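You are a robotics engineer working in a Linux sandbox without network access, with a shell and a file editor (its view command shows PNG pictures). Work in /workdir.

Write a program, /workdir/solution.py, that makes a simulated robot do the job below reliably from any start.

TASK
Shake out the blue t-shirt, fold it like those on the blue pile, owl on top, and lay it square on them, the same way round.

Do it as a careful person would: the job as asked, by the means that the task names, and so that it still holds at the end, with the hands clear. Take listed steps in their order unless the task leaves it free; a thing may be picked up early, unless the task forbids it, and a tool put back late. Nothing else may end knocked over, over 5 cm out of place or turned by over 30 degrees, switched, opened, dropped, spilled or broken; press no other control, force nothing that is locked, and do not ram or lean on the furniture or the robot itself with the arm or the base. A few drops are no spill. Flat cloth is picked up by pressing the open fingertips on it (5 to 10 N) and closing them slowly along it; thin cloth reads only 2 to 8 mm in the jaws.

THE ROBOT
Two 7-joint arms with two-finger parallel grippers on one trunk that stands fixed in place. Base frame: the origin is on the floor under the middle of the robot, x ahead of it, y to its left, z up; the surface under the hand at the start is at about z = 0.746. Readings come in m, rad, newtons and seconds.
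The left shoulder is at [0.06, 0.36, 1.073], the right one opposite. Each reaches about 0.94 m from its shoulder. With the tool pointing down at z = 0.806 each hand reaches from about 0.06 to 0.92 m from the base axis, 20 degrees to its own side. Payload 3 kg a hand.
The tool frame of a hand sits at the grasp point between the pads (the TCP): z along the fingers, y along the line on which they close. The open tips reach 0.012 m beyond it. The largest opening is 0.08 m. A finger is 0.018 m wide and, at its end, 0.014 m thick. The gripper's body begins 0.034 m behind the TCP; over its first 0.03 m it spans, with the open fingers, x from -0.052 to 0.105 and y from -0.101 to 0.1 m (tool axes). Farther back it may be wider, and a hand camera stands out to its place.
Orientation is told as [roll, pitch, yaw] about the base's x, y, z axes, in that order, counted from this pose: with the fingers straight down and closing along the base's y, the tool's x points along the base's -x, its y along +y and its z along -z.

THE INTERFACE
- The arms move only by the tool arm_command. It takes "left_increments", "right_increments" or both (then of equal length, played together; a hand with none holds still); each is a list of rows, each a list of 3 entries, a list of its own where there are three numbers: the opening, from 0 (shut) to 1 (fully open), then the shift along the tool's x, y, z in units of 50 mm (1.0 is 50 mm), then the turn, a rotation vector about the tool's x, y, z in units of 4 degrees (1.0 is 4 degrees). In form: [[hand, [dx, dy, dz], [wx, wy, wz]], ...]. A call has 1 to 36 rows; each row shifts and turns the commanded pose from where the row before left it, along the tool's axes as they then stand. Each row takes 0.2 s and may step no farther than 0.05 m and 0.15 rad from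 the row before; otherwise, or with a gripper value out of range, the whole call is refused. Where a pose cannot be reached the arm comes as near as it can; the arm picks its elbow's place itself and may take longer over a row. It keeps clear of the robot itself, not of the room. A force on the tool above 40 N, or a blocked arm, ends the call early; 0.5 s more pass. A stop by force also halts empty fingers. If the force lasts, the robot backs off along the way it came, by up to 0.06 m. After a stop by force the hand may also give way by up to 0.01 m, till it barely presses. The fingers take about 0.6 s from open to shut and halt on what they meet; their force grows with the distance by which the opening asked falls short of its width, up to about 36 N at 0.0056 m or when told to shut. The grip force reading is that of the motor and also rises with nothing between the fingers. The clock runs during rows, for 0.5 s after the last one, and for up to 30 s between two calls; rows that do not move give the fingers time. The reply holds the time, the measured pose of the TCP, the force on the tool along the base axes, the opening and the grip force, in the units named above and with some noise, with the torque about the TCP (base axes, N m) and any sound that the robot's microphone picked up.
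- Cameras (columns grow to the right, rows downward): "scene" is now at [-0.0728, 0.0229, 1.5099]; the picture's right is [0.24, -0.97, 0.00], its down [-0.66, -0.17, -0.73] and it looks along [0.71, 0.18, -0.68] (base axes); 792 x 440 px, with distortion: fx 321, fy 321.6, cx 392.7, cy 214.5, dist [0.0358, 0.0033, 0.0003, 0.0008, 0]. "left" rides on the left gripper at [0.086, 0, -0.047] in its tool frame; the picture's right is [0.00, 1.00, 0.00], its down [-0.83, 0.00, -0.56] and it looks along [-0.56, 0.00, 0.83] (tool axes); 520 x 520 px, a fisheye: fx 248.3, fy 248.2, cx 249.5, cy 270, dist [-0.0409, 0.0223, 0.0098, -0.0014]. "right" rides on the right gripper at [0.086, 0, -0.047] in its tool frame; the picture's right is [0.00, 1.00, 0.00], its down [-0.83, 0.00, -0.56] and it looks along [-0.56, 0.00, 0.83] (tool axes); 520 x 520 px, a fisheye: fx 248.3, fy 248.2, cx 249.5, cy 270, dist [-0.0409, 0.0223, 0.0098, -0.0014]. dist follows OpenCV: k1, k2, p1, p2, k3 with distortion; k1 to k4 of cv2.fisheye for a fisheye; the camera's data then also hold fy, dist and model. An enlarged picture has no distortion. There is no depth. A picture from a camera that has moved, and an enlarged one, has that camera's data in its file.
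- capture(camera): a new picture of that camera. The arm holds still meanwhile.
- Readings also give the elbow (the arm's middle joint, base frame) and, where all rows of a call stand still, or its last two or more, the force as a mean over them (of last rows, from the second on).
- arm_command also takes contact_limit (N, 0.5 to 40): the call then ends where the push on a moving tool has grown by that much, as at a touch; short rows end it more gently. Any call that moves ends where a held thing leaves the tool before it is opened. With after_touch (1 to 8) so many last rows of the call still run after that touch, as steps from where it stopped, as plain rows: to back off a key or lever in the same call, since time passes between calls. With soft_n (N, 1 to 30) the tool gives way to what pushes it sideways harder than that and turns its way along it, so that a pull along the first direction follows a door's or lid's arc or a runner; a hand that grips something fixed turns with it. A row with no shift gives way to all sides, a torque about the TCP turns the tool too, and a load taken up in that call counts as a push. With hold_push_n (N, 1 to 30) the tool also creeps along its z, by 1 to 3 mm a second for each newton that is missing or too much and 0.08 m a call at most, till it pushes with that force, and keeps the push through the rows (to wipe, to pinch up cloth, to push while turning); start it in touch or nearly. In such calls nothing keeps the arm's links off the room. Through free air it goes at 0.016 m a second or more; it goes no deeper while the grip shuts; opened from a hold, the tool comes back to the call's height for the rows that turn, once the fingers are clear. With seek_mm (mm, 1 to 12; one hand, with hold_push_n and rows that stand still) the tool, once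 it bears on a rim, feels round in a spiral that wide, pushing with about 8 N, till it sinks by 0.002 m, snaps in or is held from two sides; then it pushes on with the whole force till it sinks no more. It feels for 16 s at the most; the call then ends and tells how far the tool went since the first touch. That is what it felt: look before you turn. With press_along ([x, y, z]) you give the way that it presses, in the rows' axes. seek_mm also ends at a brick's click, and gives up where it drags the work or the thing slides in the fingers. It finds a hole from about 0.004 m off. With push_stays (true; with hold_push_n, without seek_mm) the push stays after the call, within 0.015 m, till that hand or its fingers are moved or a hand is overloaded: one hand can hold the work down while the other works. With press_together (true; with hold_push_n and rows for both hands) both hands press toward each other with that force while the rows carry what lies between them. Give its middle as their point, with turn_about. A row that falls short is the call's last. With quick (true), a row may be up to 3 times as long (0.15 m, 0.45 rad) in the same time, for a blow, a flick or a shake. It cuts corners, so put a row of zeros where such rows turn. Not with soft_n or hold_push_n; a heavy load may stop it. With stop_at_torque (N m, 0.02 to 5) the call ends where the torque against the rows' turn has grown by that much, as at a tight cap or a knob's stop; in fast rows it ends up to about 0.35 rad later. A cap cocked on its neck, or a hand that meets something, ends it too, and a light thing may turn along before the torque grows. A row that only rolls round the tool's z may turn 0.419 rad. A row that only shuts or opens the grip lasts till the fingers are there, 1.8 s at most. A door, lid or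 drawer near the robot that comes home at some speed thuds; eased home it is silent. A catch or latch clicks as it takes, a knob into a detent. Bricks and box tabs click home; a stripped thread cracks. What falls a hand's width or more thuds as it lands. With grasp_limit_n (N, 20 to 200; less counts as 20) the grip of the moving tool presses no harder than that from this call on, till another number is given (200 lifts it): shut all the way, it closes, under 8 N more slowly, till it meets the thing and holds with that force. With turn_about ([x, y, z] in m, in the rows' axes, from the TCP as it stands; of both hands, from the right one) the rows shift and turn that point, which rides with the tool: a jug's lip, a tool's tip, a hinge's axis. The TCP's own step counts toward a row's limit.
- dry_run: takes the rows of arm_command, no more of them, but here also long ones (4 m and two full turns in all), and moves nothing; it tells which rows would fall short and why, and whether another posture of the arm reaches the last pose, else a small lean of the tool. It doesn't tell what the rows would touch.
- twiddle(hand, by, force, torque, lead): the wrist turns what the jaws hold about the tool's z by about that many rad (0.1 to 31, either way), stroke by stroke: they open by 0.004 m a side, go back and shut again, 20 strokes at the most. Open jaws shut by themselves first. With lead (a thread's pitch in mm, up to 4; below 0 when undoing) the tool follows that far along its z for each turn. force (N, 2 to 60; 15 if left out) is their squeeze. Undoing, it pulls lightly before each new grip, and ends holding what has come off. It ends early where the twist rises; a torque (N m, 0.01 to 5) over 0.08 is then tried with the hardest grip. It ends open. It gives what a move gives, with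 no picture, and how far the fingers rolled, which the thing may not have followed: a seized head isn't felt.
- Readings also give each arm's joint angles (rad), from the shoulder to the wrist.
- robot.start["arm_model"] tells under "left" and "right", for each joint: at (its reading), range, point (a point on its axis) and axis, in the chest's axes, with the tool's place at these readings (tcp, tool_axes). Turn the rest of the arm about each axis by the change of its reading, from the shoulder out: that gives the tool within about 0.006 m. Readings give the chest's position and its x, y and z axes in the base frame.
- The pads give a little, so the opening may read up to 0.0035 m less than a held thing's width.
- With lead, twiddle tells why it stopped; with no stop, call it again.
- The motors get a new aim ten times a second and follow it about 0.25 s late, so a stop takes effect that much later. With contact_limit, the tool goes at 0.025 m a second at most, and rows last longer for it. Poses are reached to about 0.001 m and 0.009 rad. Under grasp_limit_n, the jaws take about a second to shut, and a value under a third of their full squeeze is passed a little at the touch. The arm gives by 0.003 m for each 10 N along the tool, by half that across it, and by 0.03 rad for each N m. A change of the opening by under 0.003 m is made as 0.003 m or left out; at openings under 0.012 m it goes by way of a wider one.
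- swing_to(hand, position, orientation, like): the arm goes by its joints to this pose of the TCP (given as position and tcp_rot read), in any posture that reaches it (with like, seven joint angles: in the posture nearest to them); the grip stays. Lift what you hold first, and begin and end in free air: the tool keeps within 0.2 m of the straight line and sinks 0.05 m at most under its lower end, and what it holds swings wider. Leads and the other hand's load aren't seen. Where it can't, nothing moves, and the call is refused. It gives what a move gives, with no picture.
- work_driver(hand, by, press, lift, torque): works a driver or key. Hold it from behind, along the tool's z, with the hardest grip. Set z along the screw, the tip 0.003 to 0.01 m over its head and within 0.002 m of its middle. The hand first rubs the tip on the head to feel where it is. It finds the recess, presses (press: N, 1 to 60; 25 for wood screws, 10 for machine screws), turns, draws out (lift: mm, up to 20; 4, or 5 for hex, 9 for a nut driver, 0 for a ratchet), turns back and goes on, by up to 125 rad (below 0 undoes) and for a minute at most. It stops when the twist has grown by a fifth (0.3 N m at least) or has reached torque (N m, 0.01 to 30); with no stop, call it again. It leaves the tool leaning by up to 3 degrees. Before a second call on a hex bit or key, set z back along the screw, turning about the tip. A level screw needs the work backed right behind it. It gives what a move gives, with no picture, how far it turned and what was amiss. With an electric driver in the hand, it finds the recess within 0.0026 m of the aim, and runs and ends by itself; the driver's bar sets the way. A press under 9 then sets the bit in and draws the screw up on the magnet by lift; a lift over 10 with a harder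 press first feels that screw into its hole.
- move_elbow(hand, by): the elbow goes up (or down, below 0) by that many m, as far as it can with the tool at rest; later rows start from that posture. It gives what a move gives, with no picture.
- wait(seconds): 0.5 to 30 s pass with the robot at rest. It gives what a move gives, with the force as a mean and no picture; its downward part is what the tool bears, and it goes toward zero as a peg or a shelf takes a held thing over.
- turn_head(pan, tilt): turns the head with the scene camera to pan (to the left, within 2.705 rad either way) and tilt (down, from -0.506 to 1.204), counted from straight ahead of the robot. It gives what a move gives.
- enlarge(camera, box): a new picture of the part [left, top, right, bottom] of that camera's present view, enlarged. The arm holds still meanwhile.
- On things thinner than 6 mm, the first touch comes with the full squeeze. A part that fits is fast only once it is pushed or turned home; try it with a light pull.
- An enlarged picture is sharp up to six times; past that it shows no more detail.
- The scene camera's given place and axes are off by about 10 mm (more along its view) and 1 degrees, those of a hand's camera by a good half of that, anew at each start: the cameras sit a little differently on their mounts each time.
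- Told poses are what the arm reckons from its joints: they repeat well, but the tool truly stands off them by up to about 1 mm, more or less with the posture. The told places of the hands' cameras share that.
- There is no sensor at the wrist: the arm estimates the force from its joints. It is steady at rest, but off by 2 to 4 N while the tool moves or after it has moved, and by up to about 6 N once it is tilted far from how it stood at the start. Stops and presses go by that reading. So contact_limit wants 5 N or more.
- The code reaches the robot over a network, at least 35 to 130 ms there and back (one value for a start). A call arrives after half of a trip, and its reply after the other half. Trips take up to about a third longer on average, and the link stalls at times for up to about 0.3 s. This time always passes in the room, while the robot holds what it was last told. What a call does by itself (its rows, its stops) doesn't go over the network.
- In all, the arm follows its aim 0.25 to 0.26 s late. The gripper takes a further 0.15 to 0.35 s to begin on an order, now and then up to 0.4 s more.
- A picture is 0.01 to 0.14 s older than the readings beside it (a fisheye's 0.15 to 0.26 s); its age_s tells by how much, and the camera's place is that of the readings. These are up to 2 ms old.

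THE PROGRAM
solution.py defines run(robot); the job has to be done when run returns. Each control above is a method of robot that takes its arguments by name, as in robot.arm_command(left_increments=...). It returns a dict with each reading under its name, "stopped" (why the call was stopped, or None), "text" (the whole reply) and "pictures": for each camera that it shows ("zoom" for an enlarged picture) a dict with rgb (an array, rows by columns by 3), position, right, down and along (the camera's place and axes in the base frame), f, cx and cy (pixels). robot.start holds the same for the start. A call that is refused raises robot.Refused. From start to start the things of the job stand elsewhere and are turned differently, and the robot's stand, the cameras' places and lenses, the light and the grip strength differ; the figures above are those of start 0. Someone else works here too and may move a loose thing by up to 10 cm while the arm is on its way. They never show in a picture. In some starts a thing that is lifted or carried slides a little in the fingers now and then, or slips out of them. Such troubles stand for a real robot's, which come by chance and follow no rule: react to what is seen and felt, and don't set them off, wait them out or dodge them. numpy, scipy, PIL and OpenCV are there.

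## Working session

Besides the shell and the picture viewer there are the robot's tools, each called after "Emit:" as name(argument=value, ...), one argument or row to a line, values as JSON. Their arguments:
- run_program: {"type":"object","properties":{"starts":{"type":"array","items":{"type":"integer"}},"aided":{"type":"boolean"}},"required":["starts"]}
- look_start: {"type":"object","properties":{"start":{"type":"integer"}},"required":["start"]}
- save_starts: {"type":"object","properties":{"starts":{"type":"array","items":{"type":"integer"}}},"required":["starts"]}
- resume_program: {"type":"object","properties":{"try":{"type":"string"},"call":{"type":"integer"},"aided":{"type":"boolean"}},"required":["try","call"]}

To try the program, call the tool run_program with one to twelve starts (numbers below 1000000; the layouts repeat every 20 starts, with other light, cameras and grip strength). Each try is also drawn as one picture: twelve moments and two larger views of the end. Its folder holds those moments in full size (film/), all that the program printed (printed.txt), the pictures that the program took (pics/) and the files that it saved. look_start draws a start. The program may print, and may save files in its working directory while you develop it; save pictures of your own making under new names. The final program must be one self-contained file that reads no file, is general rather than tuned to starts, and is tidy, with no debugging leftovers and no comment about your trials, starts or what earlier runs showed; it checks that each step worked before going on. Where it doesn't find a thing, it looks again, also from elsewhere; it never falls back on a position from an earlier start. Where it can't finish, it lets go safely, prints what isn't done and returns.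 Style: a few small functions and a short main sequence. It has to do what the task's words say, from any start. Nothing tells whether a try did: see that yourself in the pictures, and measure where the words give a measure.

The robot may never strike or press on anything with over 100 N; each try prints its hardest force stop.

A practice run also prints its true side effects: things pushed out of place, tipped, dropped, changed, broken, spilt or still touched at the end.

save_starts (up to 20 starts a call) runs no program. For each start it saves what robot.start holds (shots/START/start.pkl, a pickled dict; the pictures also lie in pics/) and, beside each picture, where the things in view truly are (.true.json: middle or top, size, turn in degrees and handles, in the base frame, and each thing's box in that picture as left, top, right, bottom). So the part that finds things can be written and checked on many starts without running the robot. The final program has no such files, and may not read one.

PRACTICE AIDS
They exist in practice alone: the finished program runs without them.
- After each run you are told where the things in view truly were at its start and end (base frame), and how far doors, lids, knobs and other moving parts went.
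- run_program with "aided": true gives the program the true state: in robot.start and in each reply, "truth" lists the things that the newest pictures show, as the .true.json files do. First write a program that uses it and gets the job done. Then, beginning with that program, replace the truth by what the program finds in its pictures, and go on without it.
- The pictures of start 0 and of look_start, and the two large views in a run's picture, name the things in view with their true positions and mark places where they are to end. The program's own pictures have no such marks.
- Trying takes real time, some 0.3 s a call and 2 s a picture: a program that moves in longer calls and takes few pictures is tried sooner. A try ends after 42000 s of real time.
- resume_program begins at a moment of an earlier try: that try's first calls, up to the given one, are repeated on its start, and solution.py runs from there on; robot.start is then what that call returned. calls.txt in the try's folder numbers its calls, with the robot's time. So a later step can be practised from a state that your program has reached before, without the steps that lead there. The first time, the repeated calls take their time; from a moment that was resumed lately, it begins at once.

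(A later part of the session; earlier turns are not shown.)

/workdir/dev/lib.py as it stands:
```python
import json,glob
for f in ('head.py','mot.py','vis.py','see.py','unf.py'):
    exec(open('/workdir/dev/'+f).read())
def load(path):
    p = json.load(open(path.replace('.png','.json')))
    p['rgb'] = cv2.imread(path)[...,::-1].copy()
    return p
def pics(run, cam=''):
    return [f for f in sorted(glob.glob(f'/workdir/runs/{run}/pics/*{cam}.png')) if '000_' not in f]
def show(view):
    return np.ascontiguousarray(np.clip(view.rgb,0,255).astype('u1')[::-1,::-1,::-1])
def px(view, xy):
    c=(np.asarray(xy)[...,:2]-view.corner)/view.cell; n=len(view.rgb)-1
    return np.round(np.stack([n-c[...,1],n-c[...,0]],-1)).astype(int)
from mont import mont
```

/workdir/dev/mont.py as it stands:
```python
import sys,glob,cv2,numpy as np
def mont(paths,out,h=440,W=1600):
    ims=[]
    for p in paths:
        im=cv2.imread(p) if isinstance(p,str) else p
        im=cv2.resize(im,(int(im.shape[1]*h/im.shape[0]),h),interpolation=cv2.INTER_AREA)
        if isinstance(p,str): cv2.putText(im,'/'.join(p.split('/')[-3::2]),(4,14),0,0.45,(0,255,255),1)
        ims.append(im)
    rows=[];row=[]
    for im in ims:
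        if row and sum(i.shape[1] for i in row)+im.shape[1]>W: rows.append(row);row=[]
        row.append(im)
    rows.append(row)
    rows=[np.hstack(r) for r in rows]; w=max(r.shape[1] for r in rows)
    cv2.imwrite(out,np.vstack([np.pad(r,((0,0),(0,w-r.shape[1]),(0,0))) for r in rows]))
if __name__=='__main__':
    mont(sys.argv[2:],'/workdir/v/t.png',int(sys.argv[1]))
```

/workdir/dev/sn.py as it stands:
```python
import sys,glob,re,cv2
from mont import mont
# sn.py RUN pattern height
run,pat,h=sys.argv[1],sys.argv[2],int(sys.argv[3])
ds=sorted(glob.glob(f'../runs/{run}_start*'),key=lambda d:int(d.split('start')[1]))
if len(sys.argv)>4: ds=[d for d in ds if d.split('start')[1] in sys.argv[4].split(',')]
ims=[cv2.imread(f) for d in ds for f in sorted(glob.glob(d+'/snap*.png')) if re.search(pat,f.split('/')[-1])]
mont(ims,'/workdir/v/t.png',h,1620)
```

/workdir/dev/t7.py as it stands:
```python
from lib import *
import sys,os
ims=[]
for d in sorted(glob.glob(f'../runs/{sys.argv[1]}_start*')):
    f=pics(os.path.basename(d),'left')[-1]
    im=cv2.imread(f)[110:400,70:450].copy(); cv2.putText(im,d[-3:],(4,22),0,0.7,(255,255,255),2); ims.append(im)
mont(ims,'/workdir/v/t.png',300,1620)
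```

Emit:
run_program(
  starts=[84,85,86,87,88,89,90,91,92,93,94,95],
  aided=true,
)

```text
start 84: the program ran to its end; ended at 298 s after 139 calls; force stops 2, the hardest at 54 N; side effects: none; picture: runs/026_start84/film.png
truly, at the start (base frame, m): blue t-shirt middle [0.684, 0.168, 0.774], its own corners (two of the hem, then the upper outer ends) [[0.612, 0.134, 0.743], [0.677, 0.169, 0.743], [0.767, 0.095, 0.743], [0.605, 0.219, 0.743]], the middle of its top edge [0.77, 0.178, 0.747], 20% lying open; purple album page middle [0.524, -0.155, 0.756], turned -90.0 degrees; blue album page middle [0.612, -0.155, 0.756], turned -90.0 degrees; spacer strip middle [0.662, -0.25, 0.755], turned -90.0 degrees; yellow album page middle [0.7, -0.155, 0.756], turned -90.0 degrees; spacer strip middle [0.662, -0.3, 0.755], turned -90.0 degrees; album back cover middle [0.552, -0.35, 0.767], turned -90.0 degrees; spacer strip middle [0.662, -0.35, 0.755], turned -90.0 degrees
truly, at the end (base frame, m): blue t-shirt middle [0.41, 0.762, 0.798], its own corners (two of the hem, then the upper outer ends) [[0.496, 0.822, 0.791], [0.472, 0.717, 0.796], [0.409, 0.661, 0.796], [0.433, 0.738, 0.8]], the middle of its top edge [0.519, 0.767, 0.789], 29% lying open; folded blue t-shirt middle [0.419, 0.771, 0.773], turned -89.0 degrees; folded blue t-shirt middle [0.429, 0.775, 0.752], turned -91.0 degrees; album back cover middle [0.552, -0.35, 0.767], turned -90.0 degrees; purple album page middle [0.524, -0.155, 0.756], turned -90.0 degrees; yellow napkin middle [0.662, 0.734, 0.766], its own corners [[0.687, 0.83, 0.768], [0.654, 0.729, 0.742], [0.716, 0.634, 0.742], [0.728, 0.8, 0.742]], 29% lying open; spacer strip middle [0.662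, -0.35, 0.755], turned -90.0 degrees; spacer strip middle [0.662, -0.3, 0.755], turned -90.0 degrees; spacer strip middle [0.662, -0.25, 0.755], turned -90.0 degrees; blue album page middle [0.612, -0.155, 0.756], turned -90.0 degrees; yellow album page middle [0.7, -0.155, 0.756], turned -90.0 degrees

start 85: the program ran to its end; ended at 299 s after 137 calls; force stops 0; side effects: none; picture: runs/026_start85/film.png
truly, at the start (base frame, m): blue t-shirt middle [0.683, 0.06, 0.774], its own corners (two of the hem, then the upper outer ends) [[0.604, 0.054, 0.743], [0.676, 0.064, 0.743], [0.735, -0.037, 0.743], [0.626, 0.136, 0.743]], the middle of its top edge [0.767, 0.04, 0.747], 21% lying open; blue album page middle [0.612, -0.255, 0.756], turned -90.0 degrees; purple album page middle [0.524, -0.255, 0.756], turned -90.0 degrees; spacer strip middle [0.662, -0.35, 0.755], turned -90.0 degrees; yellow album page middle [0.7, -0.255, 0.756], turned -90.0 degrees; spacer strip middle [0.662, -0.4, 0.755], turned -90.0 degrees; album back cover middle [0.552, -0.45, 0.767], turned -90.0 degrees; spacer strip middle [0.662, -0.45, 0.755], turned -90.0 degrees; album leaflet middle [0.913, -0.45, 0.873], turned -90.0 degrees
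truly, at the end (base frame, m): blue t-shirt middle [0.404, 0.669, 0.799], its own corners (two of the hem, then the upper outer ends) [[0.486, 0.709, 0.796], [0.469, 0.623, 0.794], [0.418, 0.609, 0.803], [0.421, 0.665, 0.796]], the middle of its top edge [0.507, 0.68, 0.785], 26% lying open; folded blue t-shirt middle [0.418, 0.675, 0.773], turned -90.0 degrees; folded blue t-shirt middle [0.428, 0.678, 0.752], turned -92.0 degrees; purple album page middle [0.524, -0.255, 0.756], turned -90.0 degrees; album back cover middle [0.552, -0.45, 0.767], turned -90.0 degrees; blue album page middle [0.612, -0.255, 0.756], turned -90.0 degrees; yellow napkin middle [0.662, 0.633, 0.766], its own corners [[0.688, 0.73, 0.768], [0.655, 0.628, 0.742], [0.716, 0.534, 0.742], [0.728, 0.699, 0.742]], 29% lying open; spacer strip middle [0.662, -0.35, 0.755], turned -90.0 degrees; spacer strip middle [0.662, -0.4, 0.755], turned -90.0 degrees; spacer strip middle [0.662, -0.45, 0.755], turned -90.0 degrees; yellow album page middle [0.7, -0.255, 0.756], turned -90.0 degrees

start 86: the program ran to its end; ended at 286 s after 133 calls; force stops 1, the hardest at 40 N; side effects: none; picture: runs/026_start86/film.png
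truly, at the start (base frame, m): blue t-shirt middle [0.728, 0.149, 0.774], its own corners (two of the hem, then the upper outer ends) [[0.649, 0.153, 0.743], [0.722, 0.153, 0.743], [0.767, 0.046, 0.743], [0.682, 0.231, 0.743]], the middle of its top edge [0.809, 0.117, 0.747], 21% lying open; purple album page middle [0.524, -0.155, 0.756], turned -90.0 degrees; blue album page middle [0.612, -0.155, 0.756], turned -90.0 degrees
truly, at the end (base frame, m): blue t-shirt middle [0.406, 0.773, 0.797], its own corners (two of the hem, then the upper outer ends) [[0.494, 0.834, 0.787], [0.466, 0.752, 0.789], [0.45, 0.715, 0.799], [0.43, 0.742, 0.803]], the middle of its top edge [0.517, 0.773, 0.785], 27% lying open; folded blue t-shirt middle [0.419, 0.77, 0.773], turned -89.0 degrees; folded blue t-shirt middle [0.429, 0.774, 0.752], turned -91.0 degrees; album back cover middle [0.552, -0.35, 0.767], turned -90.0 degrees; purple album page middle [0.524, -0.155, 0.756], turned -90.0 degrees; yellow napkin middle [0.662, 0.733, 0.766], its own corners [[0.688, 0.83, 0.768], [0.655, 0.728, 0.742], [0.716, 0.634, 0.742], [0.728, 0.799, 0.742]], 29% lying open; spacer strip middle [0.662, -0.35, 0.755], turned -90.0 degrees; spacer strip middle [0.662, -0.3, 0.755], turned -90.0 degrees; spacer strip middle [0.662, -0.25, 0.755], turned -90.0 degrees; blue album page middle [0.612, -0.155, 0.756], turned -90.0 degrees; yellow album page middle [0.7, -0.155, 0.756], turned -90.0 degrees

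start 87: the program ran to its end; ended at 285 s after 129 calls; force stops 0; side effects: none; picture: runs/026_start87/film.png
truly, at the start (base frame, m): blue t-shirt middle [0.676, 0.016, 0.774], its own corners (two of the hem, then the upper outer ends) [[0.597, 0.012, 0.743], [0.669, 0.019, 0.743], [0.724, -0.084, 0.743], [0.622, 0.093, 0.743]], the middle of its top edge [0.76, -0.008, 0.747], 20% lying open; purple album page middle [0.524, -0.305, 0.756], turned -90.0 degrees; blue album page middle [0.612, -0.305, 0.756], turned -90.0 degrees; yellow album page middle [0.7, -0.305, 0.756], turned -90.0 degrees; spacer strip middle [0.662, -0.4, 0.755], turned -90.0 degrees; spacer strip middle [0.662, -0.45, 0.755], turned -90.0 degrees; album back cover middle [0.552, -0.5, 0.767], turned -90.0 degrees; spacer strip middle [0.662, -0.5, 0.755], turned -90.0 degrees
truly, at the end (base frame, m): blue t-shirt middle [0.403, 0.621, 0.798], its own corners (two of the hem, then the upper outer ends) [[0.476, 0.649, 0.798], [0.464, 0.597, 0.793], [0.431, 0.576, 0.8], [0.416, 0.689, 0.8]], the middle of its top edge [0.509, 0.63, 0.785], 28% lying open; folded blue t-shirt middle [0.419, 0.626, 0.773], turned -89.0 degrees; folded blue t-shirt middle [0.429, 0.629, 0.752], turned -92.0 degrees; purple album page middle [0.524, -0.305, 0.756], turned -90.0 degrees; album back cover middle [0.552, -0.5, 0.767], turned -90.0 degrees; blue album page middle [0.612, -0.305, 0.756], turned -90.0 degrees; yellow napkin middle [0.662, 0.584, 0.766], its own corners [[0.687, 0.68, 0.768], [0.654, 0.579, 0.742], [0.716, 0.484, 0.742], [0.728, 0.65, 0.742]], 29% lying open; spacer strip middle [0.662, -0.4, 0.755], turned -90.0 degrees; spacer strip middle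 [0.662, -0.45, 0.755], turned -90.0 degrees; spacer strip middle [0.662, -0.5, 0.755], turned -90.0 degrees; yellow album page middle [0.7, -0.305, 0.756], turned -90.0 degrees

start 88: the program ran to its end; ended at 299 s after 131 calls; force stops 0; side effects: none; picture: runs/026_start88/film.png
truly, at the start (base frame, m): blue t-shirt middle [0.668, 0.059, 0.774], its own corners (two of the hem, then the upper outer ends) [[0.589, 0.053, 0.743], [0.661, 0.063, 0.743], [0.719, -0.038, 0.743], [0.611, 0.135, 0.743]], the middle of its top edge [0.752, 0.039, 0.747], 21% lying open; purple album page middle [0.524, -0.255, 0.756], turned -90.0 degrees; blue album page middle [0.612, -0.255, 0.756], turned -90.0 degrees; yellow album page middle [0.7, -0.255, 0.756], turned -90.0 degrees; spacer strip middle [0.662, -0.35, 0.755], turned -90.0 degrees; spacer strip middle [0.662, -0.4, 0.755], turned -90.0 degrees; album back cover middle [0.552, -0.45, 0.767], turned -90.0 degrees; spacer strip middle [0.662, -0.45, 0.755], turned -90.0 degrees
truly, at the end (base frame, m): blue t-shirt middle [0.405, 0.67, 0.799], its own corners (two of the hem, then the upper outer ends) [[0.483, 0.697, 0.793], [0.465, 0.646, 0.8], [0.452, 0.686, 0.795], [0.416, 0.643, 0.808]], the middle of its top edge [0.511, 0.678, 0.787], 25% lying open; folded blue t-shirt middle [0.419, 0.676, 0.773], turned -90.0 degrees; folded blue t-shirt middle [0.429, 0.679, 0.752], turned -92.0 degrees; purple album page middle [0.524, -0.255, 0.756], turned -90.0 degrees; album back cover middle [0.552, -0.45, 0.767], turned -90.0 degrees; blue album page middle [0.612, -0.255, 0.756], turned -90.0 degrees; yellow napkin middle [0.662, 0.633, 0.766], its own corners [[0.688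, 0.73, 0.768], [0.655, 0.628, 0.742], [0.716, 0.534, 0.742], [0.728, 0.699, 0.742]], 29% lying open; spacer strip middle [0.662, -0.35, 0.755], turned -90.0 degrees; spacer strip middle [0.662, -0.4, 0.755], turned -90.0 degrees; spacer strip middle [0.662, -0.45, 0.755], turned -90.0 degrees; yellow album page middle [0.7, -0.255, 0.756], turned -90.0 degrees

start 89: the program ran to its end; ended at 267 s after 125 calls; force stops 0; side effects: none; picture: runs/026_start89/film.png
truly, at the start (base frame, m): blue t-shirt middle [0.676, 0.074, 0.774], its own corners (two of the hem, then the upper outer ends) [[0.597, 0.077, 0.743], [0.67, 0.078, 0.743], [0.715, -0.029, 0.743], [0.629, 0.156, 0.743]], the middle of its top edge [0.757, 0.043, 0.747], 20% lying open; purple album page middle [0.524, -0.255, 0.756], turned -90.0 degrees; blue album page middle [0.612, -0.255, 0.756], turned -90.0 degrees; spacer strip middle [0.662, -0.35, 0.755], turned -90.0 degrees; yellow album page middle [0.7, -0.255, 0.756], turned -90.0 degrees; spacer strip middle [0.662, -0.4, 0.755], turned -90.0 degrees; album back cover middle [0.552, -0.45, 0.767], turned -90.0 degrees; spacer strip middle [0.662, -0.45, 0.755], turned -90.0 degrees
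truly, at the end (base frame, m): blue t-shirt middle [0.404, 0.673, 0.799], its own corners (two of the hem, then the upper outer ends) [[0.482, 0.723, 0.786], [0.446, 0.672, 0.794], [0.416, 0.61, 0.8], [0.452, 0.642, 0.807]], the middle of its top edge [0.517, 0.691, 0.789], 25% lying open; folded blue t-shirt middle [0.418, 0.675, 0.773], turned -89.0 degrees; folded blue t-shirt middle [0.428, 0.678, 0.752], turned -92.0 degrees; purple album page middle [0.524, -0.255, 0.756], turned -90.0 degrees; album back cover middle [0.552, -0.45, 0.767], turned -90.0 degrees; blue album page middle [0.612, -0.255, 0.756], turned -90.0 degrees; yellow napkin middle [0.662, 0.633, 0.766], its own corners [[0.688, 0.73, 0.768], [0.655, 0.628, 0.742], [0.716, 0.534, 0.742], [0.728, 0.699, 0.742]], 29% lying open; spacer strip middle [0.662, -0.35, 0.755], turned -90.0 degrees; spacer strip middle [0.662, -0.4, 0.755], turned -90.0 degrees; spacer strip middle [0.662, -0.45, 0.755], turned -90.0 degrees; yellow album page middle [0.7, -0.255, 0.756], turned -90.0 degrees

start 90: the program ran to its end; ended at 311 s after 134 calls; force stops 0; side effects: none; picture: runs/026_start90/film.png
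truly, at the start (base frame, m): blue t-shirt middle [0.679, 0.018, 0.774], its own corners (two of the hem, then the upper outer ends) [[0.6, 0.013, 0.743], [0.672, 0.022, 0.743], [0.73, -0.08, 0.743], [0.623, 0.095, 0.743]], the middle of its top edge [0.763, -0.003, 0.747], 21% lying open; purple album page middle [0.524, -0.305, 0.756], turned -90.0 degrees; blue album page middle [0.612, -0.305, 0.756], turned -90.0 degrees; spacer strip middle [0.662, -0.4, 0.755], turned -90.0 degrees; yellow album page middle [0.7, -0.305, 0.756], turned -90.0 degrees; album back cover middle [0.552, -0.5, 0.767], turned -90.0 degrees; spacer strip middle [0.662, -0.45, 0.755], turned -90.0 degrees; spacer strip middle [0.662, -0.5, 0.755], turned -90.0 degrees
truly, at the end (base frame, m): blue t-shirt middle [0.405, 0.618, 0.798], its own corners (two of the hem, then the upper outer ends) [[0.484, 0.663, 0.791], [0.464, 0.616, 0.794], [0.431, 0.527, 0.794], [0.419, 0.591, 0.801]], the middle of its top edge [0.516, 0.64, 0.785], 29% lying open; folded blue t-shirt middle [0.419, 0.62, 0.773], turned -89.0 degrees; folded blue t-shirt middle [0.429, 0.624, 0.752], turned -91.0 degrees; purple album page middle [0.524, -0.305, 0.756], turned -90.0 degrees; album back cover middle [0.552, -0.5, 0.767], turned -90.0 degrees; blue album page middle [0.612, -0.305, 0.756], turned -90.0 degrees; yellow napkin middle [0.662, 0.583, 0.766], its own corners [[0.688, 0.68, 0.768], [0.655, 0.578, 0.742], [0.716, 0.484, 0.742], [0.728, 0.649, 0.742]], 29% lying open; spacer strip middle [0.662, -0.4, 0.755], turned -90.0 degrees; spacer strip middle [0.662, -0.45, 0.755], turned -90.0 degrees; spacer strip middle [0.662, -0.5, 0.755], turned -90.0 degrees; yellow album page middle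 [0.7, -0.305, 0.756], turned -90.0 degrees

start 91: the program ran to its end; ended at 278 s after 134 calls; force stops 1, the hardest at 40 N; side effects: none; picture: runs/026_start91/film.png
truly, at the start (base frame, m): blue t-shirt middle [0.724, 0.138, 0.774], its own corners (two of the hem, then the upper outer ends) [[0.646, 0.152, 0.743], [0.718, 0.143, 0.743], [0.748, 0.03, 0.743], [0.689, 0.225, 0.743]], the middle of its top edge [0.8, 0.096, 0.747], 20% lying open; spacer strip middle [0.662, -0.25, 0.755], turned -90.0 degrees; blue album page middle [0.612, -0.155, 0.756], turned -90.0 degrees; spacer strip middle [0.662, -0.3, 0.755], turned -90.0 degrees; yellow album page middle [0.7, -0.155, 0.756], turned -90.0 degrees; spacer strip middle [0.662, -0.35, 0.755], turned -90.0 degrees; purple album page middle [0.524, -0.155, 0.756], turned -90.0 degrees; album back cover middle [0.552, -0.35, 0.767], turned -90.0 degrees; album leaflet middle [0.913, -0.35, 0.873], turned -90.0 degrees
truly, at the end (base frame, m): blue t-shirt middle [0.401, 0.774, 0.797], its own corners (two of the hem, then the upper outer ends) [[0.492, 0.814, 0.792], [0.48, 0.729, 0.796], [0.435, 0.76, 0.79], [0.419, 0.736, 0.808]], the middle of its top edge [0.513, 0.77, 0.786], 28% lying open; folded blue t-shirt middle [0.419, 0.773, 0.773], turned -89.0 degrees; folded blue t-shirt middle [0.429, 0.777, 0.752], turned -92.0 degrees; album back cover middle [0.552, -0.35, 0.767], turned -90.0 degrees; purple album page middle [0.524, -0.155, 0.756], turned -90.0 degrees; yellow napkin middle [0.662, 0.734, 0.766], its own corners [[0.687, 0.83, 0.768], [0.654, 0.729, 0.742], [0.716, 0.634, 0.742], [0.728, 0.8, 0.742]], 29% lying open; spacer strip middle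 [0.662, -0.35, 0.755], turned -90.0 degrees; spacer strip middle [0.662, -0.3, 0.755], turned -90.0 degrees; spacer strip middle [0.662, -0.25, 0.755], turned -90.0 degrees; blue album page middle [0.612, -0.155, 0.756], turned -90.0 degrees; yellow album page middle [0.7, -0.155, 0.756], turned -90.0 degrees

start 92: the program ran to its end; ended at 290 s after 134 calls; force stops 0; side effects: none; picture: runs/026_start92/film.png
truly, at the start (base frame, m): blue t-shirt middle [0.713, -0.16, 0.774], its own corners (two of the hem, then the upper outer ends) [[0.643, -0.196, 0.743], [0.705, -0.159, 0.743], [0.798, -0.23, 0.743], [0.632, -0.112, 0.743]], the middle of its top edge [0.799, -0.147, 0.747], 20% lying open; purple album page middle [0.524, -0.455, 0.756], turned -90.0 degrees; blue album page middle [0.612, -0.455, 0.756], turned -90.0 degrees; yellow album page middle [0.7, -0.455, 0.756], turned -90.0 degrees; yellow napkin middle [0.662, 0.434, 0.766], its own corners [[0.687, 0.53, 0.768], [0.654, 0.429, 0.742], [0.716, 0.334, 0.742], [0.728, 0.5, 0.742]], 29% lying open; spacer strip middle [0.662, -0.55, 0.755], turned -90.0 degrees; album back cover middle [0.552, -0.65, 0.767], turned -90.0 degrees; spacer strip middle [0.662, -0.6, 0.755], turned -90.0 degrees
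truly, at the end (base frame, m): blue t-shirt middle [0.403, 0.476, 0.799], its own corners (two of the hem, then the upper outer ends) [[0.483, 0.501, 0.79], [0.467, 0.454, 0.799], [0.421, 0.436, 0.797], [0.405, 0.483, 0.801]], the middle of its top edge [0.515, 0.471, 0.785], 26% lying open; folded blue t-shirt middle [0.418, 0.476, 0.773], turned -89.0 degrees; folded blue t-shirt middle [0.428, 0.48, 0.752], turned -92.0 degrees; purple album page middle [0.524, -0.455, 0.756], turned -90.0 degrees; album back cover middle [0.552, -0.65, 0.767], turned -90.0 degrees; blue album page middle [0.612, -0.455, 0.756], turned -90.0 degrees; yellow napkin middle [0.662, 0.434, 0.766], its own corners [[0.687, 0.53, 0.768], [0.654, 0.429, 0.742], [0.716, 0.334, 0.742], [0.728, 0.5, 0.742]], 29% lying open; spacer strip middle [0.662, -0.55, 0.755], turned -90.0 degrees; spacer strip middle [0.662, -0.6, 0.755], turned -90.0 degrees; spacer strip middle [0.662, -0.65, 0.755], turned -90.0 degrees; yellow album page middle [0.7, -0.455, 0.756], turned -90.0 degrees

start 93: the program ran to its end; ended at 298 s after 139 calls; force stops 0; side effects: none; picture: runs/026_start93/film.png
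truly, at the start (base frame, m): blue t-shirt middle [0.682, 0.049, 0.774], its own corners (two of the hem, then the upper outer ends) [[0.604, 0.032, 0.743], [0.674, 0.051, 0.743], [0.745, -0.041, 0.743], [0.616, 0.116, 0.743]], the middle of its top edge [0.768, 0.039, 0.747], 20% lying open; blue album page middle [0.612, -0.255, 0.756], turned -90.0 degrees; yellow album page middle [0.7, -0.255, 0.756], turned -90.0 degrees; purple album page middle [0.524, -0.255, 0.756], turned -90.0 degrees; spacer strip middle [0.662, -0.35, 0.755], turned -90.0 degrees; spacer strip middle [0.662, -0.4, 0.755], turned -90.0 degrees; spacer strip middle [0.662, -0.45, 0.755], turned -90.0 degrees; album back cover middle [0.552, -0.45, 0.767], turned -90.0 degrees; album leaflet middle [0.913, -0.45, 0.873], turned -90.0 degrees
truly, at the end (base frame, m): blue t-shirt middle [0.405, 0.676, 0.798], its own corners (two of the hem, then the upper outer ends) [[0.492, 0.716, 0.791], [0.482, 0.626, 0.795], [0.426, 0.607, 0.796], [0.425, 0.724, 0.794]], the middle of its top edge [0.513, 0.679, 0.786], 27% lying open; folded blue t-shirt middle [0.419, 0.674, 0.773], turned -89.0 degrees; folded blue t-shirt middle [0.429, 0.678, 0.752], turned -92.0 degrees; purple album page middle [0.524, -0.255, 0.756], turned -90.0 degrees; album back cover middle [0.552, -0.45, 0.767], turned -90.0 degrees; blue album page middle [0.612, -0.255, 0.756], turned -90.0 degrees; yellow napkin middle [0.662, 0.633, 0.766], its own corners [[0.688, 0.73, 0.768], [0.655, 0.628, 0.742], [0.716, 0.534, 0.742], [0.728, 0.699, 0.742]], 29% lying open; spacer strip middle [0.662, -0.35, 0.755], turned -90.0 degrees; spacer strip middle [0.662, -0.4, 0.755], turned -90.0 degrees; spacer strip middle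 [0.662, -0.45, 0.755], turned -90.0 degrees; yellow album page middle [0.7, -0.255, 0.756], turned -90.0 degrees

start 94: the program ran to its end; ended at 290 s after 124 calls; force stops 0; side effects: none; picture: runs/026_start94/film.png
truly, at the start (base frame, m): blue t-shirt middle [0.669, 0.001, 0.774], its own corners (two of the hem, then the upper outer ends) [[0.592, 0.022, 0.743], [0.664, 0.006, 0.743], [0.684, -0.108, 0.743], [0.642, 0.091, 0.743]], the middle of its top edge [0.741, -0.048, 0.747], 21% lying open; purple album page middle [0.524, -0.305, 0.756], turned -90.0 degrees; blue album page middle [0.612, -0.305, 0.756], turned -90.0 degrees; yellow album page middle [0.7, -0.305, 0.756], turned -90.0 degrees; spacer strip middle [0.662, -0.4, 0.755], turned -90.0 degrees; spacer strip middle [0.662, -0.45, 0.755], turned -90.0 degrees; album back cover middle [0.552, -0.5, 0.767], turned -90.0 degrees; spacer strip middle [0.662, -0.5, 0.755], turned -90.0 degrees
truly, at the end (base frame, m): blue t-shirt middle [0.41, 0.612, 0.798], its own corners (two of the hem, then the upper outer ends) [[0.492, 0.643, 0.801], [0.481, 0.58, 0.799], [0.423, 0.527, 0.801], [0.436, 0.675, 0.805]], the middle of its top edge [0.513, 0.632, 0.785], 27% lying open; folded blue t-shirt middle [0.419, 0.623, 0.773], turned -89.0 degrees; folded blue t-shirt middle [0.429, 0.626, 0.752], turned -92.0 degrees; purple album page middle [0.524, -0.305, 0.756], turned -90.0 degrees; album back cover middle [0.552, -0.5, 0.767], turned -90.0 degrees; blue album page middle [0.612, -0.305, 0.756], turned -90.0 degrees; yellow napkin middle [0.662, 0.583, 0.766], its own corners [[0.688, 0.68, 0.768], [0.655, 0.578, 0.742], [0.716, 0.484, 0.742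], [0.728, 0.649, 0.742]], 29% lying open; spacer strip middle [0.662, -0.4, 0.755], turned -90.0 degrees; spacer strip middle [0.662, -0.45, 0.755], turned -90.0 degrees; spacer strip middle [0.662, -0.5, 0.755], turned -90.0 degrees; yellow album page middle [0.7, -0.305, 0.756], turned -90.0 degrees

start 95: the program ran to its end; ended at 278 s after 126 calls; force stops 0; side effects: none; picture: runs/026_start95/film.png
truly, at the start (base frame, m): blue t-shirt middle [0.706, -0.018, 0.774], its own corners (two of the hem, then the upper outer ends) [[0.627, -0.007, 0.743], [0.7, -0.013, 0.743], [0.735, -0.125, 0.743], [0.667, 0.068, 0.743]], the middle of its top edge [0.784, -0.057, 0.747], 21% lying open; purple album page middle [0.574, -0.305, 0.756], turned -90.0 degrees; blue album page middle [0.662, -0.305, 0.756], turned -90.0 degrees; spacer strip middle [0.712, -0.4, 0.755], turned -90.0 degrees; yellow album page middle [0.75, -0.305, 0.756], turned -90.0 degrees; album back cover middle [0.602, -0.5, 0.767], turned -90.0 degrees; spacer strip middle [0.712, -0.45, 0.755], turned -90.0 degrees; spacer strip middle [0.712, -0.5, 0.755], turned -90.0 degrees; yellow napkin middle [0.712, 0.584, 0.766], its own corners [[0.737, 0.68, 0.768], [0.704, 0.579, 0.742], [0.766, 0.484, 0.742], [0.778, 0.65, 0.742]], 29% lying open
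truly, at the end (base frame, m): blue t-shirt middle [0.453, 0.627, 0.797], its own corners (two of the hem, then the upper outer ends) [[0.532, 0.687, 0.79], [0.517, 0.591, 0.799], [0.488, 0.632, 0.79], [0.488, 0.58, 0.802]], the middle of its top edge [0.569, 0.63, 0.785], 27% lying open; folded blue t-shirt middle [0.469, 0.622, 0.773], turned -89.0 degrees; folded blue t-shirt middle [0.479, 0.626, 0.752], turned -92.0 degrees; purple album page middle [0.574, -0.305, 0.756], turned -90.0 degrees; album back cover middle [0.602, -0.5, 0.767], turned -90.0 degrees; blue album page middle [0.662, -0.305, 0.756], turned -90.0 degrees; yellow napkin middle [0.712, 0.584, 0.766], its own corners [[0.737, 0.68, 0.768], [0.704, 0.579, 0.742], [0.766, 0.484, 0.742], [0.778, 0.65, 0.742]], 29% lying open; spacer strip middle [0.712, -0.4, 0.755], turned -90.0 degrees; spacer strip middle [0.712, -0.45, 0.755], turned -90.0 degrees; spacer strip middle [0.712, -0.5, 0.755], turned -90.0 degrees; yellow album page middle [0.75, -0.305, 0.756], turned -90.0 degrees
```

```bash
cd /workdir/dev; cp job.py job_026.py; python3 sn.py 026 'end' 400; cp ../v/t.png ../v/a.png; python3 t7.py 026; cp ../v/t.png ../v/b.png; python3 sn.py 026 'side1.0' 400; grep -H -E 'MISS|TROUBLE|closing stopped|force' ../runs/026_start*/log.txt | cut -c1-260
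```

```text
../runs/026_start84/log.txt:[5 arm 2s t=11] stopped in row 16 (left hand): the force on the tool passed its limit at 40 N (the readings are from after the stop); the commande l:0.421,0.325,0.754 -0.00,0.00,-0.00 F-2,1,-0 w40.0 e1.34 q0.1,0.3,0.0
../runs/026_start84/log.txt:[129 arm 13s t=274] stopped in row 3 (left hand): the force on the tool passed its limit at 54 N (the readings are from after the stop); the commanded l:0.398,0.185,0.759 0.05,0.00,-0.11 F-1,1,1 w42.5 e1.34 q0.2,0.4,0.3
../runs/026_start85/log.txt:[5 arm 3s t=11] stopped in row 17 (left hand): the force on the tool changed by as much as was asked; the commanded pose now lies on the row's lin l:0.433,0.218,0.755 0.00,0.00,0.00 F-2,0,0 w40.0 e1.34 q0.3,0.4,0.0
../runs/026_start86/log.txt:[5 arm 2s t=12] stopped in row 16 (left hand): the force on the tool passed its limit at 40 N (the readings are from after the stop); the commande l:0.430,0.319,0.755 -0.00,-0.00,-0.00 F-0,1,0 w40.0 e1.34 q0.1,0.3,0.0
../runs/026_start87/log.txt:[5 arm 2s t=11] stopped in row 16 (left hand): the force on the tool changed by as much as was asked; the commanded pose now lies on the row's lin l:0.435,0.187,0.754 -0.00,-0.00,-0.00 F-1,-0,0 w40.0 e1.33 q0.3,0.4,0.1
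../runs/026_start88/log.txt:[5 arm 2s t=11] stopped in row 16 (left hand): the force on the tool changed by as much as was asked; the commanded pose now lies on the row's lin l:0.428,0.214,0.754 0.00,0.00,0.00 F-2,0,-1 w40.0 e1.34 q0.3,0.4,0.0
../runs/026_start89/log.txt:[5 arm 2s t=11] stopped in row 17 (left hand): the force on the tool changed by as much as was asked; the commanded pose now lies on the row's lin l:0.424,0.232,0.754 0.00,0.00,0.00 F-2,1,0 w40.2 e1.34 q0.3,0.4,0.0
../runs/026_start90/log.txt:[5 arm 2s t=10] stopped in row 16 (left hand): the force on the tool changed by as much as was asked; the commanded pose now lies on the row's lin l:0.434,0.181,0.754 0.00,0.00,-0.00 F1,-0,-2 w40.0 e1.33 q0.3,0.4,0.1
../runs/026_start91/log.txt:[5 arm 2s t=11] stopped in row 16 (left hand): the force on the tool passed its limit at 40 N (the readings are from after the stop); the commande l:0.431,0.326,0.754 0.00,0.00,0.00 F-1,-0,1 w40.0 e1.34 q0.1,0.4,0.0
../runs/026_start92/log.txt:[5 arm 2s t=11] stopped in row 16 (left hand): the force on the tool changed by as much as was asked; the commanded pose now lies on the row's lin l:0.430,0.028,0.755 -0.00,-0.00,0.00 F1,0,1 w40.0 e1.31 q0.6,0.5,0.1
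../runs/026_start93/log.txt:[5 arm 2s t=11] stopped in row 16 (left hand): the force on the tool changed by as much as was asked; the commanded pose now lies on the row's lin l:0.418,0.217,0.754 -0.00,-0.00,-0.00 F0,-1,3 w40.2 e1.34 q0.3,0.4,0.1
../runs/026_start94/log.txt:[5 arm 2s t=11] stopped in row 16 (left hand): the force on the tool changed by as much as was asked; the commanded pose now lies on the row's lin l:0.437,0.184,0.754 0.00,0.00,-0.00 F-0,1,1 w39.9 e1.33 q0.3,0.4,0.1
../runs/026_start95/log.txt:[5 arm 2s t=11] stopped in row 17 (left hand): the force on the tool changed by as much as was asked; the commanded pose now lies on the row's lin l:0.476,0.171,0.754 0.00,0.00,0.00 F-0,-0,2 w40.0 e1.32 q0.3,0.5,0.1
```

View /workdir/v/a.png

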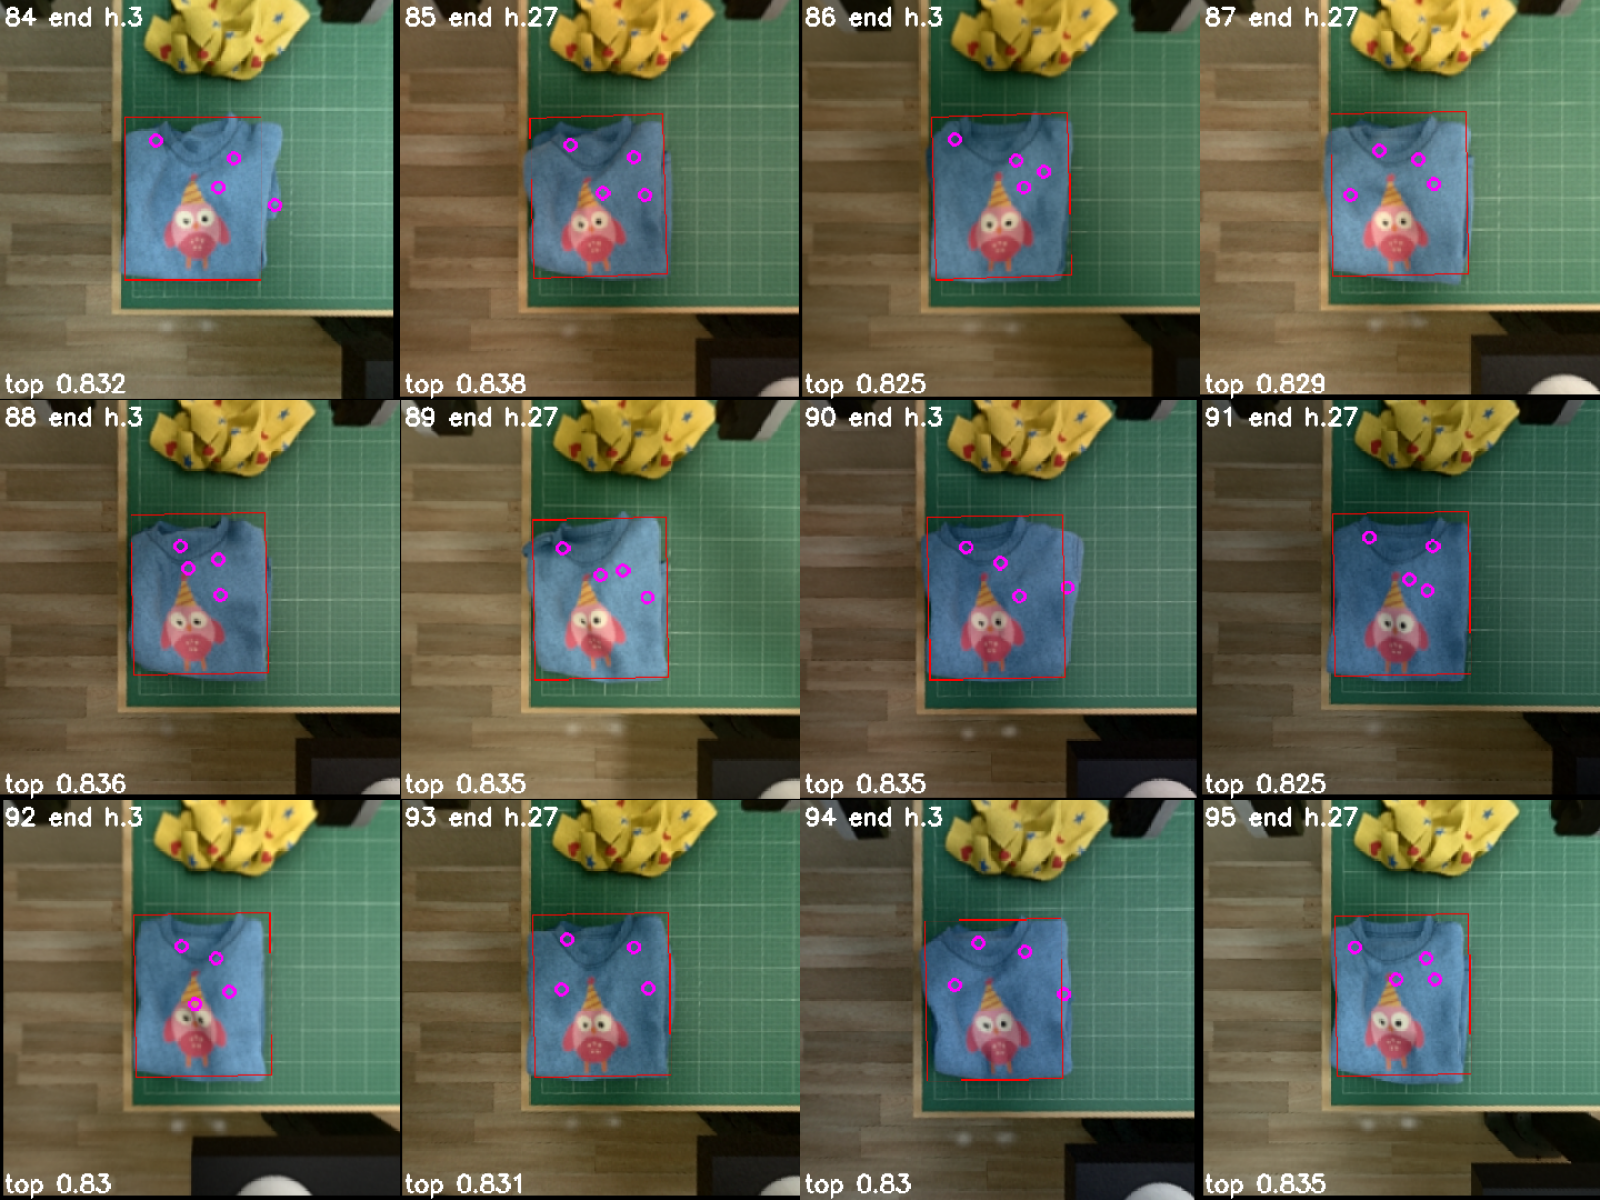

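View /workdir/v/t.png

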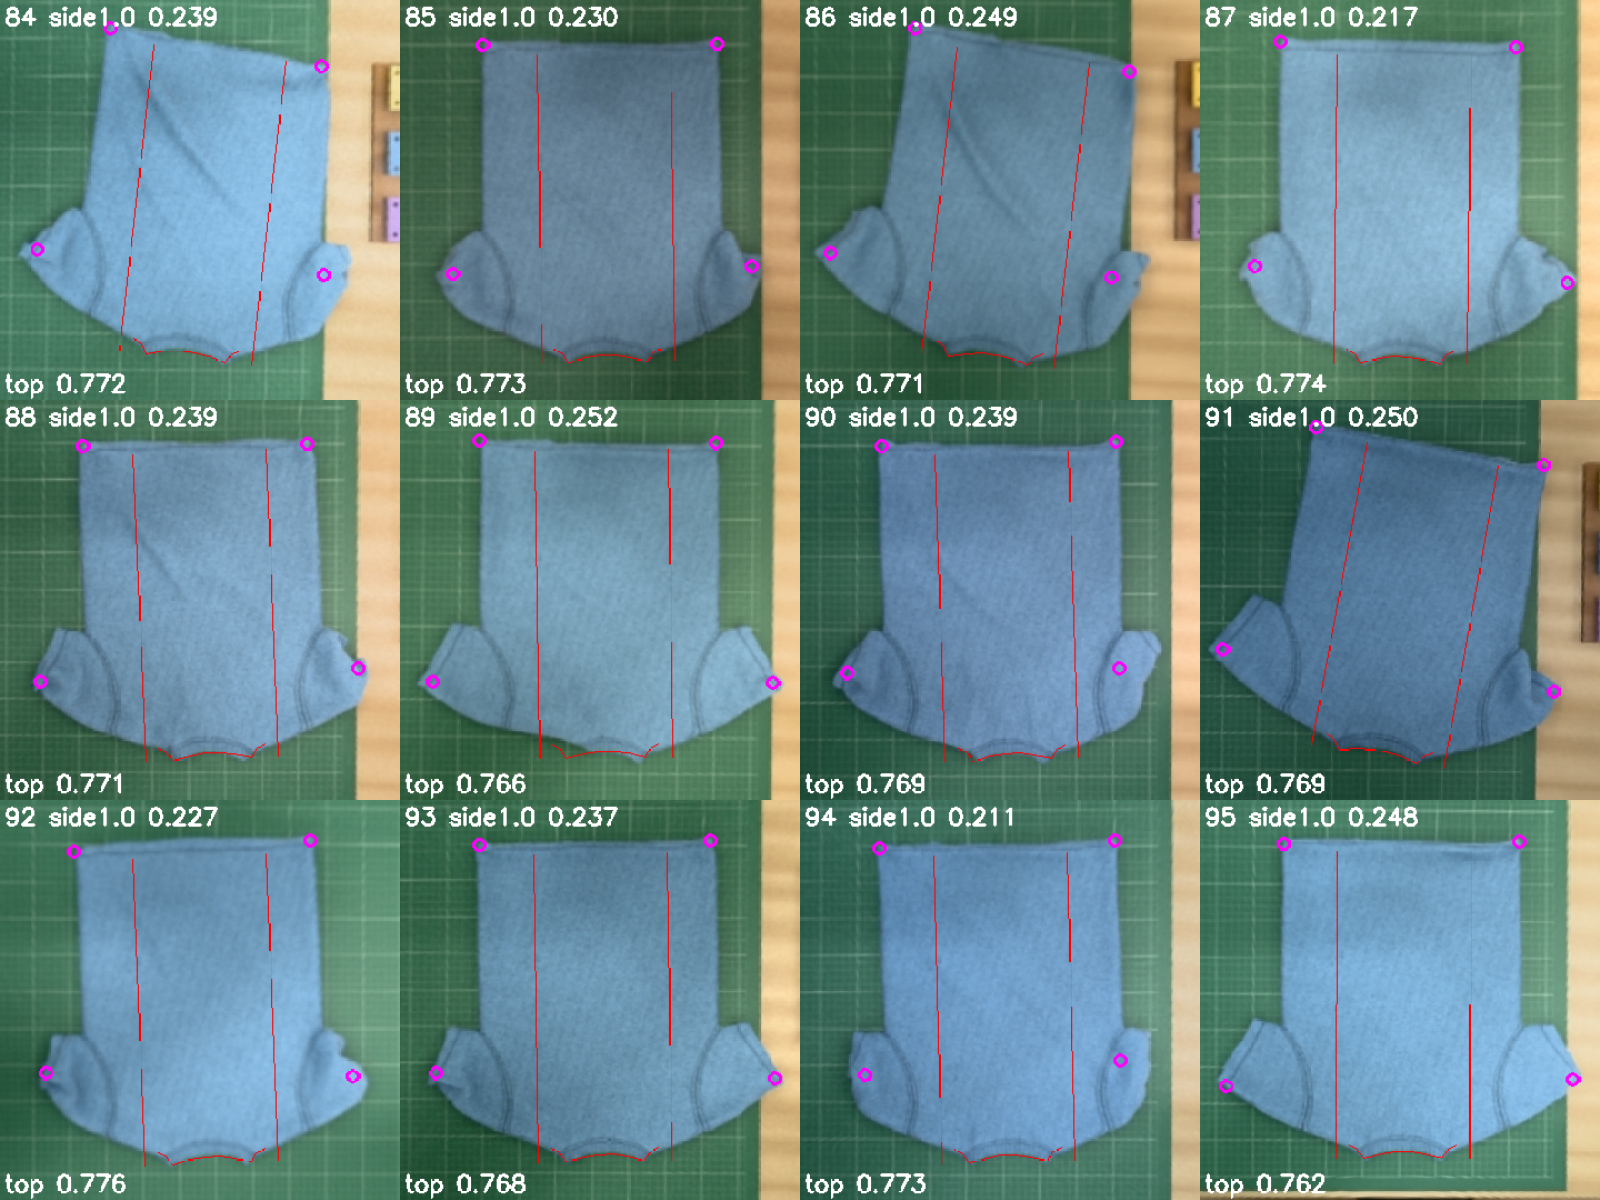

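View /workdir/v/b.png

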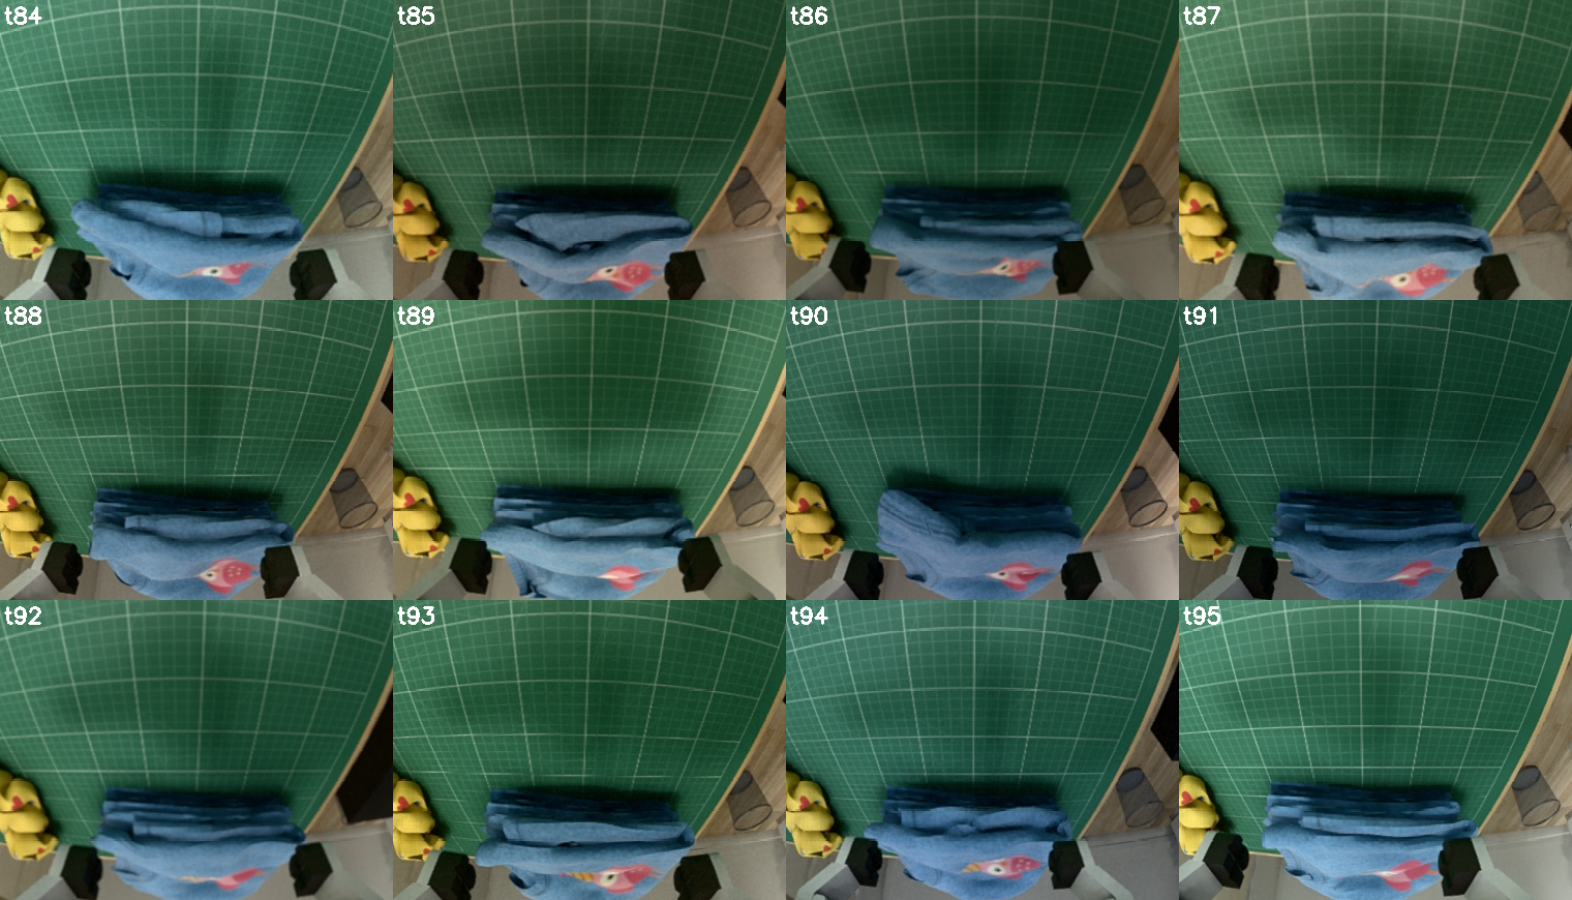

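```bash
cd /workdir/dev
python3 sn.py 026 'strip|cross|dragged' 265; sed -n '/^\[12[3-9]/p;/^\[13[0-3]/p' ../runs/026_start84/log.txt | cut -c1-250; ls ../runs/026_start84/ ../runs/026_start84/pics | head -60; cat ../runs/026_start95/pics/*true.json 2>/dev/null | head -5
```

```text
[123 arm 2s t=263]  l:0.476,0.115,1.042 -0.00,-0.30,0.00 F-0,0,0 w79.6 e1.37 q-1.1,-0.4,1.5
[124 cap 1s t=263] taken
[125 swi 2s t=267]  l:0.476,0.114,1.042 0.00,-0.29,-0.00 F-1,1,-1 w79.6 e1.39 q0.2,-0.0,0.2
[126 arm 5s t=270]  l:0.398,0.189,0.770 0.05,0.00,-0.12 F-1,2,-0 w67.7 e1.35 q0.2,0.3,0.3
[127 arm 18s t=271]  l:0.398,0.188,0.760 0.05,0.00,-0.12 F0,0,1 w67.7 e1.34 q0.2,0.4,0.3
[128 arm 19s t=273]  l:0.398,0.188,0.759 0.05,0.01,-0.11 F-1,0,9 w67.3 e1.34 q0.2,0.4,0.3
[129 arm 13s t=274] stopped in row 3 (left hand): the force on the tool passed its limit at 54 N (the readings are from after the stop); the commanded l:0.398,0.185,0.759 0.05,0.00,-0.11 F-1,1,1 w42.5 e1.34 q0.2,0.4,0.3
[130 arm 54s t=277]  l:0.399,0.185,0.761 0.04,0.01,-0.11 F-1,1,8 w8.6 e1.34 q0.3,0.4,0.3
[131 arm 59s t=281]  l:0.403,0.552,0.791 0.01,-0.00,-0.12 F-1,1,-1 w8.3 e1.36 q-0.5,0.2,-0.0
[132 arm 48s t=285]  l:0.408,0.825,0.809 -0.01,0.01,-0.00 F-1,-1,4 w8.3 e1.30 q-0.7,0.5,-0.2
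[133 arm 19s t=287]  l:0.408,0.855,0.808 -0.01,0.00,-0.01 F-1,0,0 w67.7 e1.29 q-0.7,0.6,-0.2
../runs/026_start84/:
calls.txt
film
film.png
log.txt
pics
printed.txt
snap01_heap.png
snap02_heap.png
snap03_lay1.png
snap04_side1.0.png
snap05_side1.1.png
snap06_side1.2.png
snap07_side-1.0.png
snap08_side-1.1.png
snap09_side-1.2.png
snap10_strip.png
snap11_cross.png
snap12_pile.png
snap13_dragged.png
snap14_end.png
solution.py
state.pkl

../runs/026_start84/pics:
000_left.json
000_left.png
000_right.json
000_right.png
000_scene.json
000_scene.png
003_left.json
003_left.png
011_left.json
011_left.png
014_left.json
014_left.png
016_left.json
016_left.png
019_left.json
019_left.png
023_right.json
023_right.png
025_right.json
025_right.png
027_right.json
027_right.png
030_right.json
030_right.png
034_left.json
034_left.png
045_left.json
045_left.png
064_left.json
064_left.png
079_left.json
079_left.png
090_left.json
090_left.png
100_left.json
```

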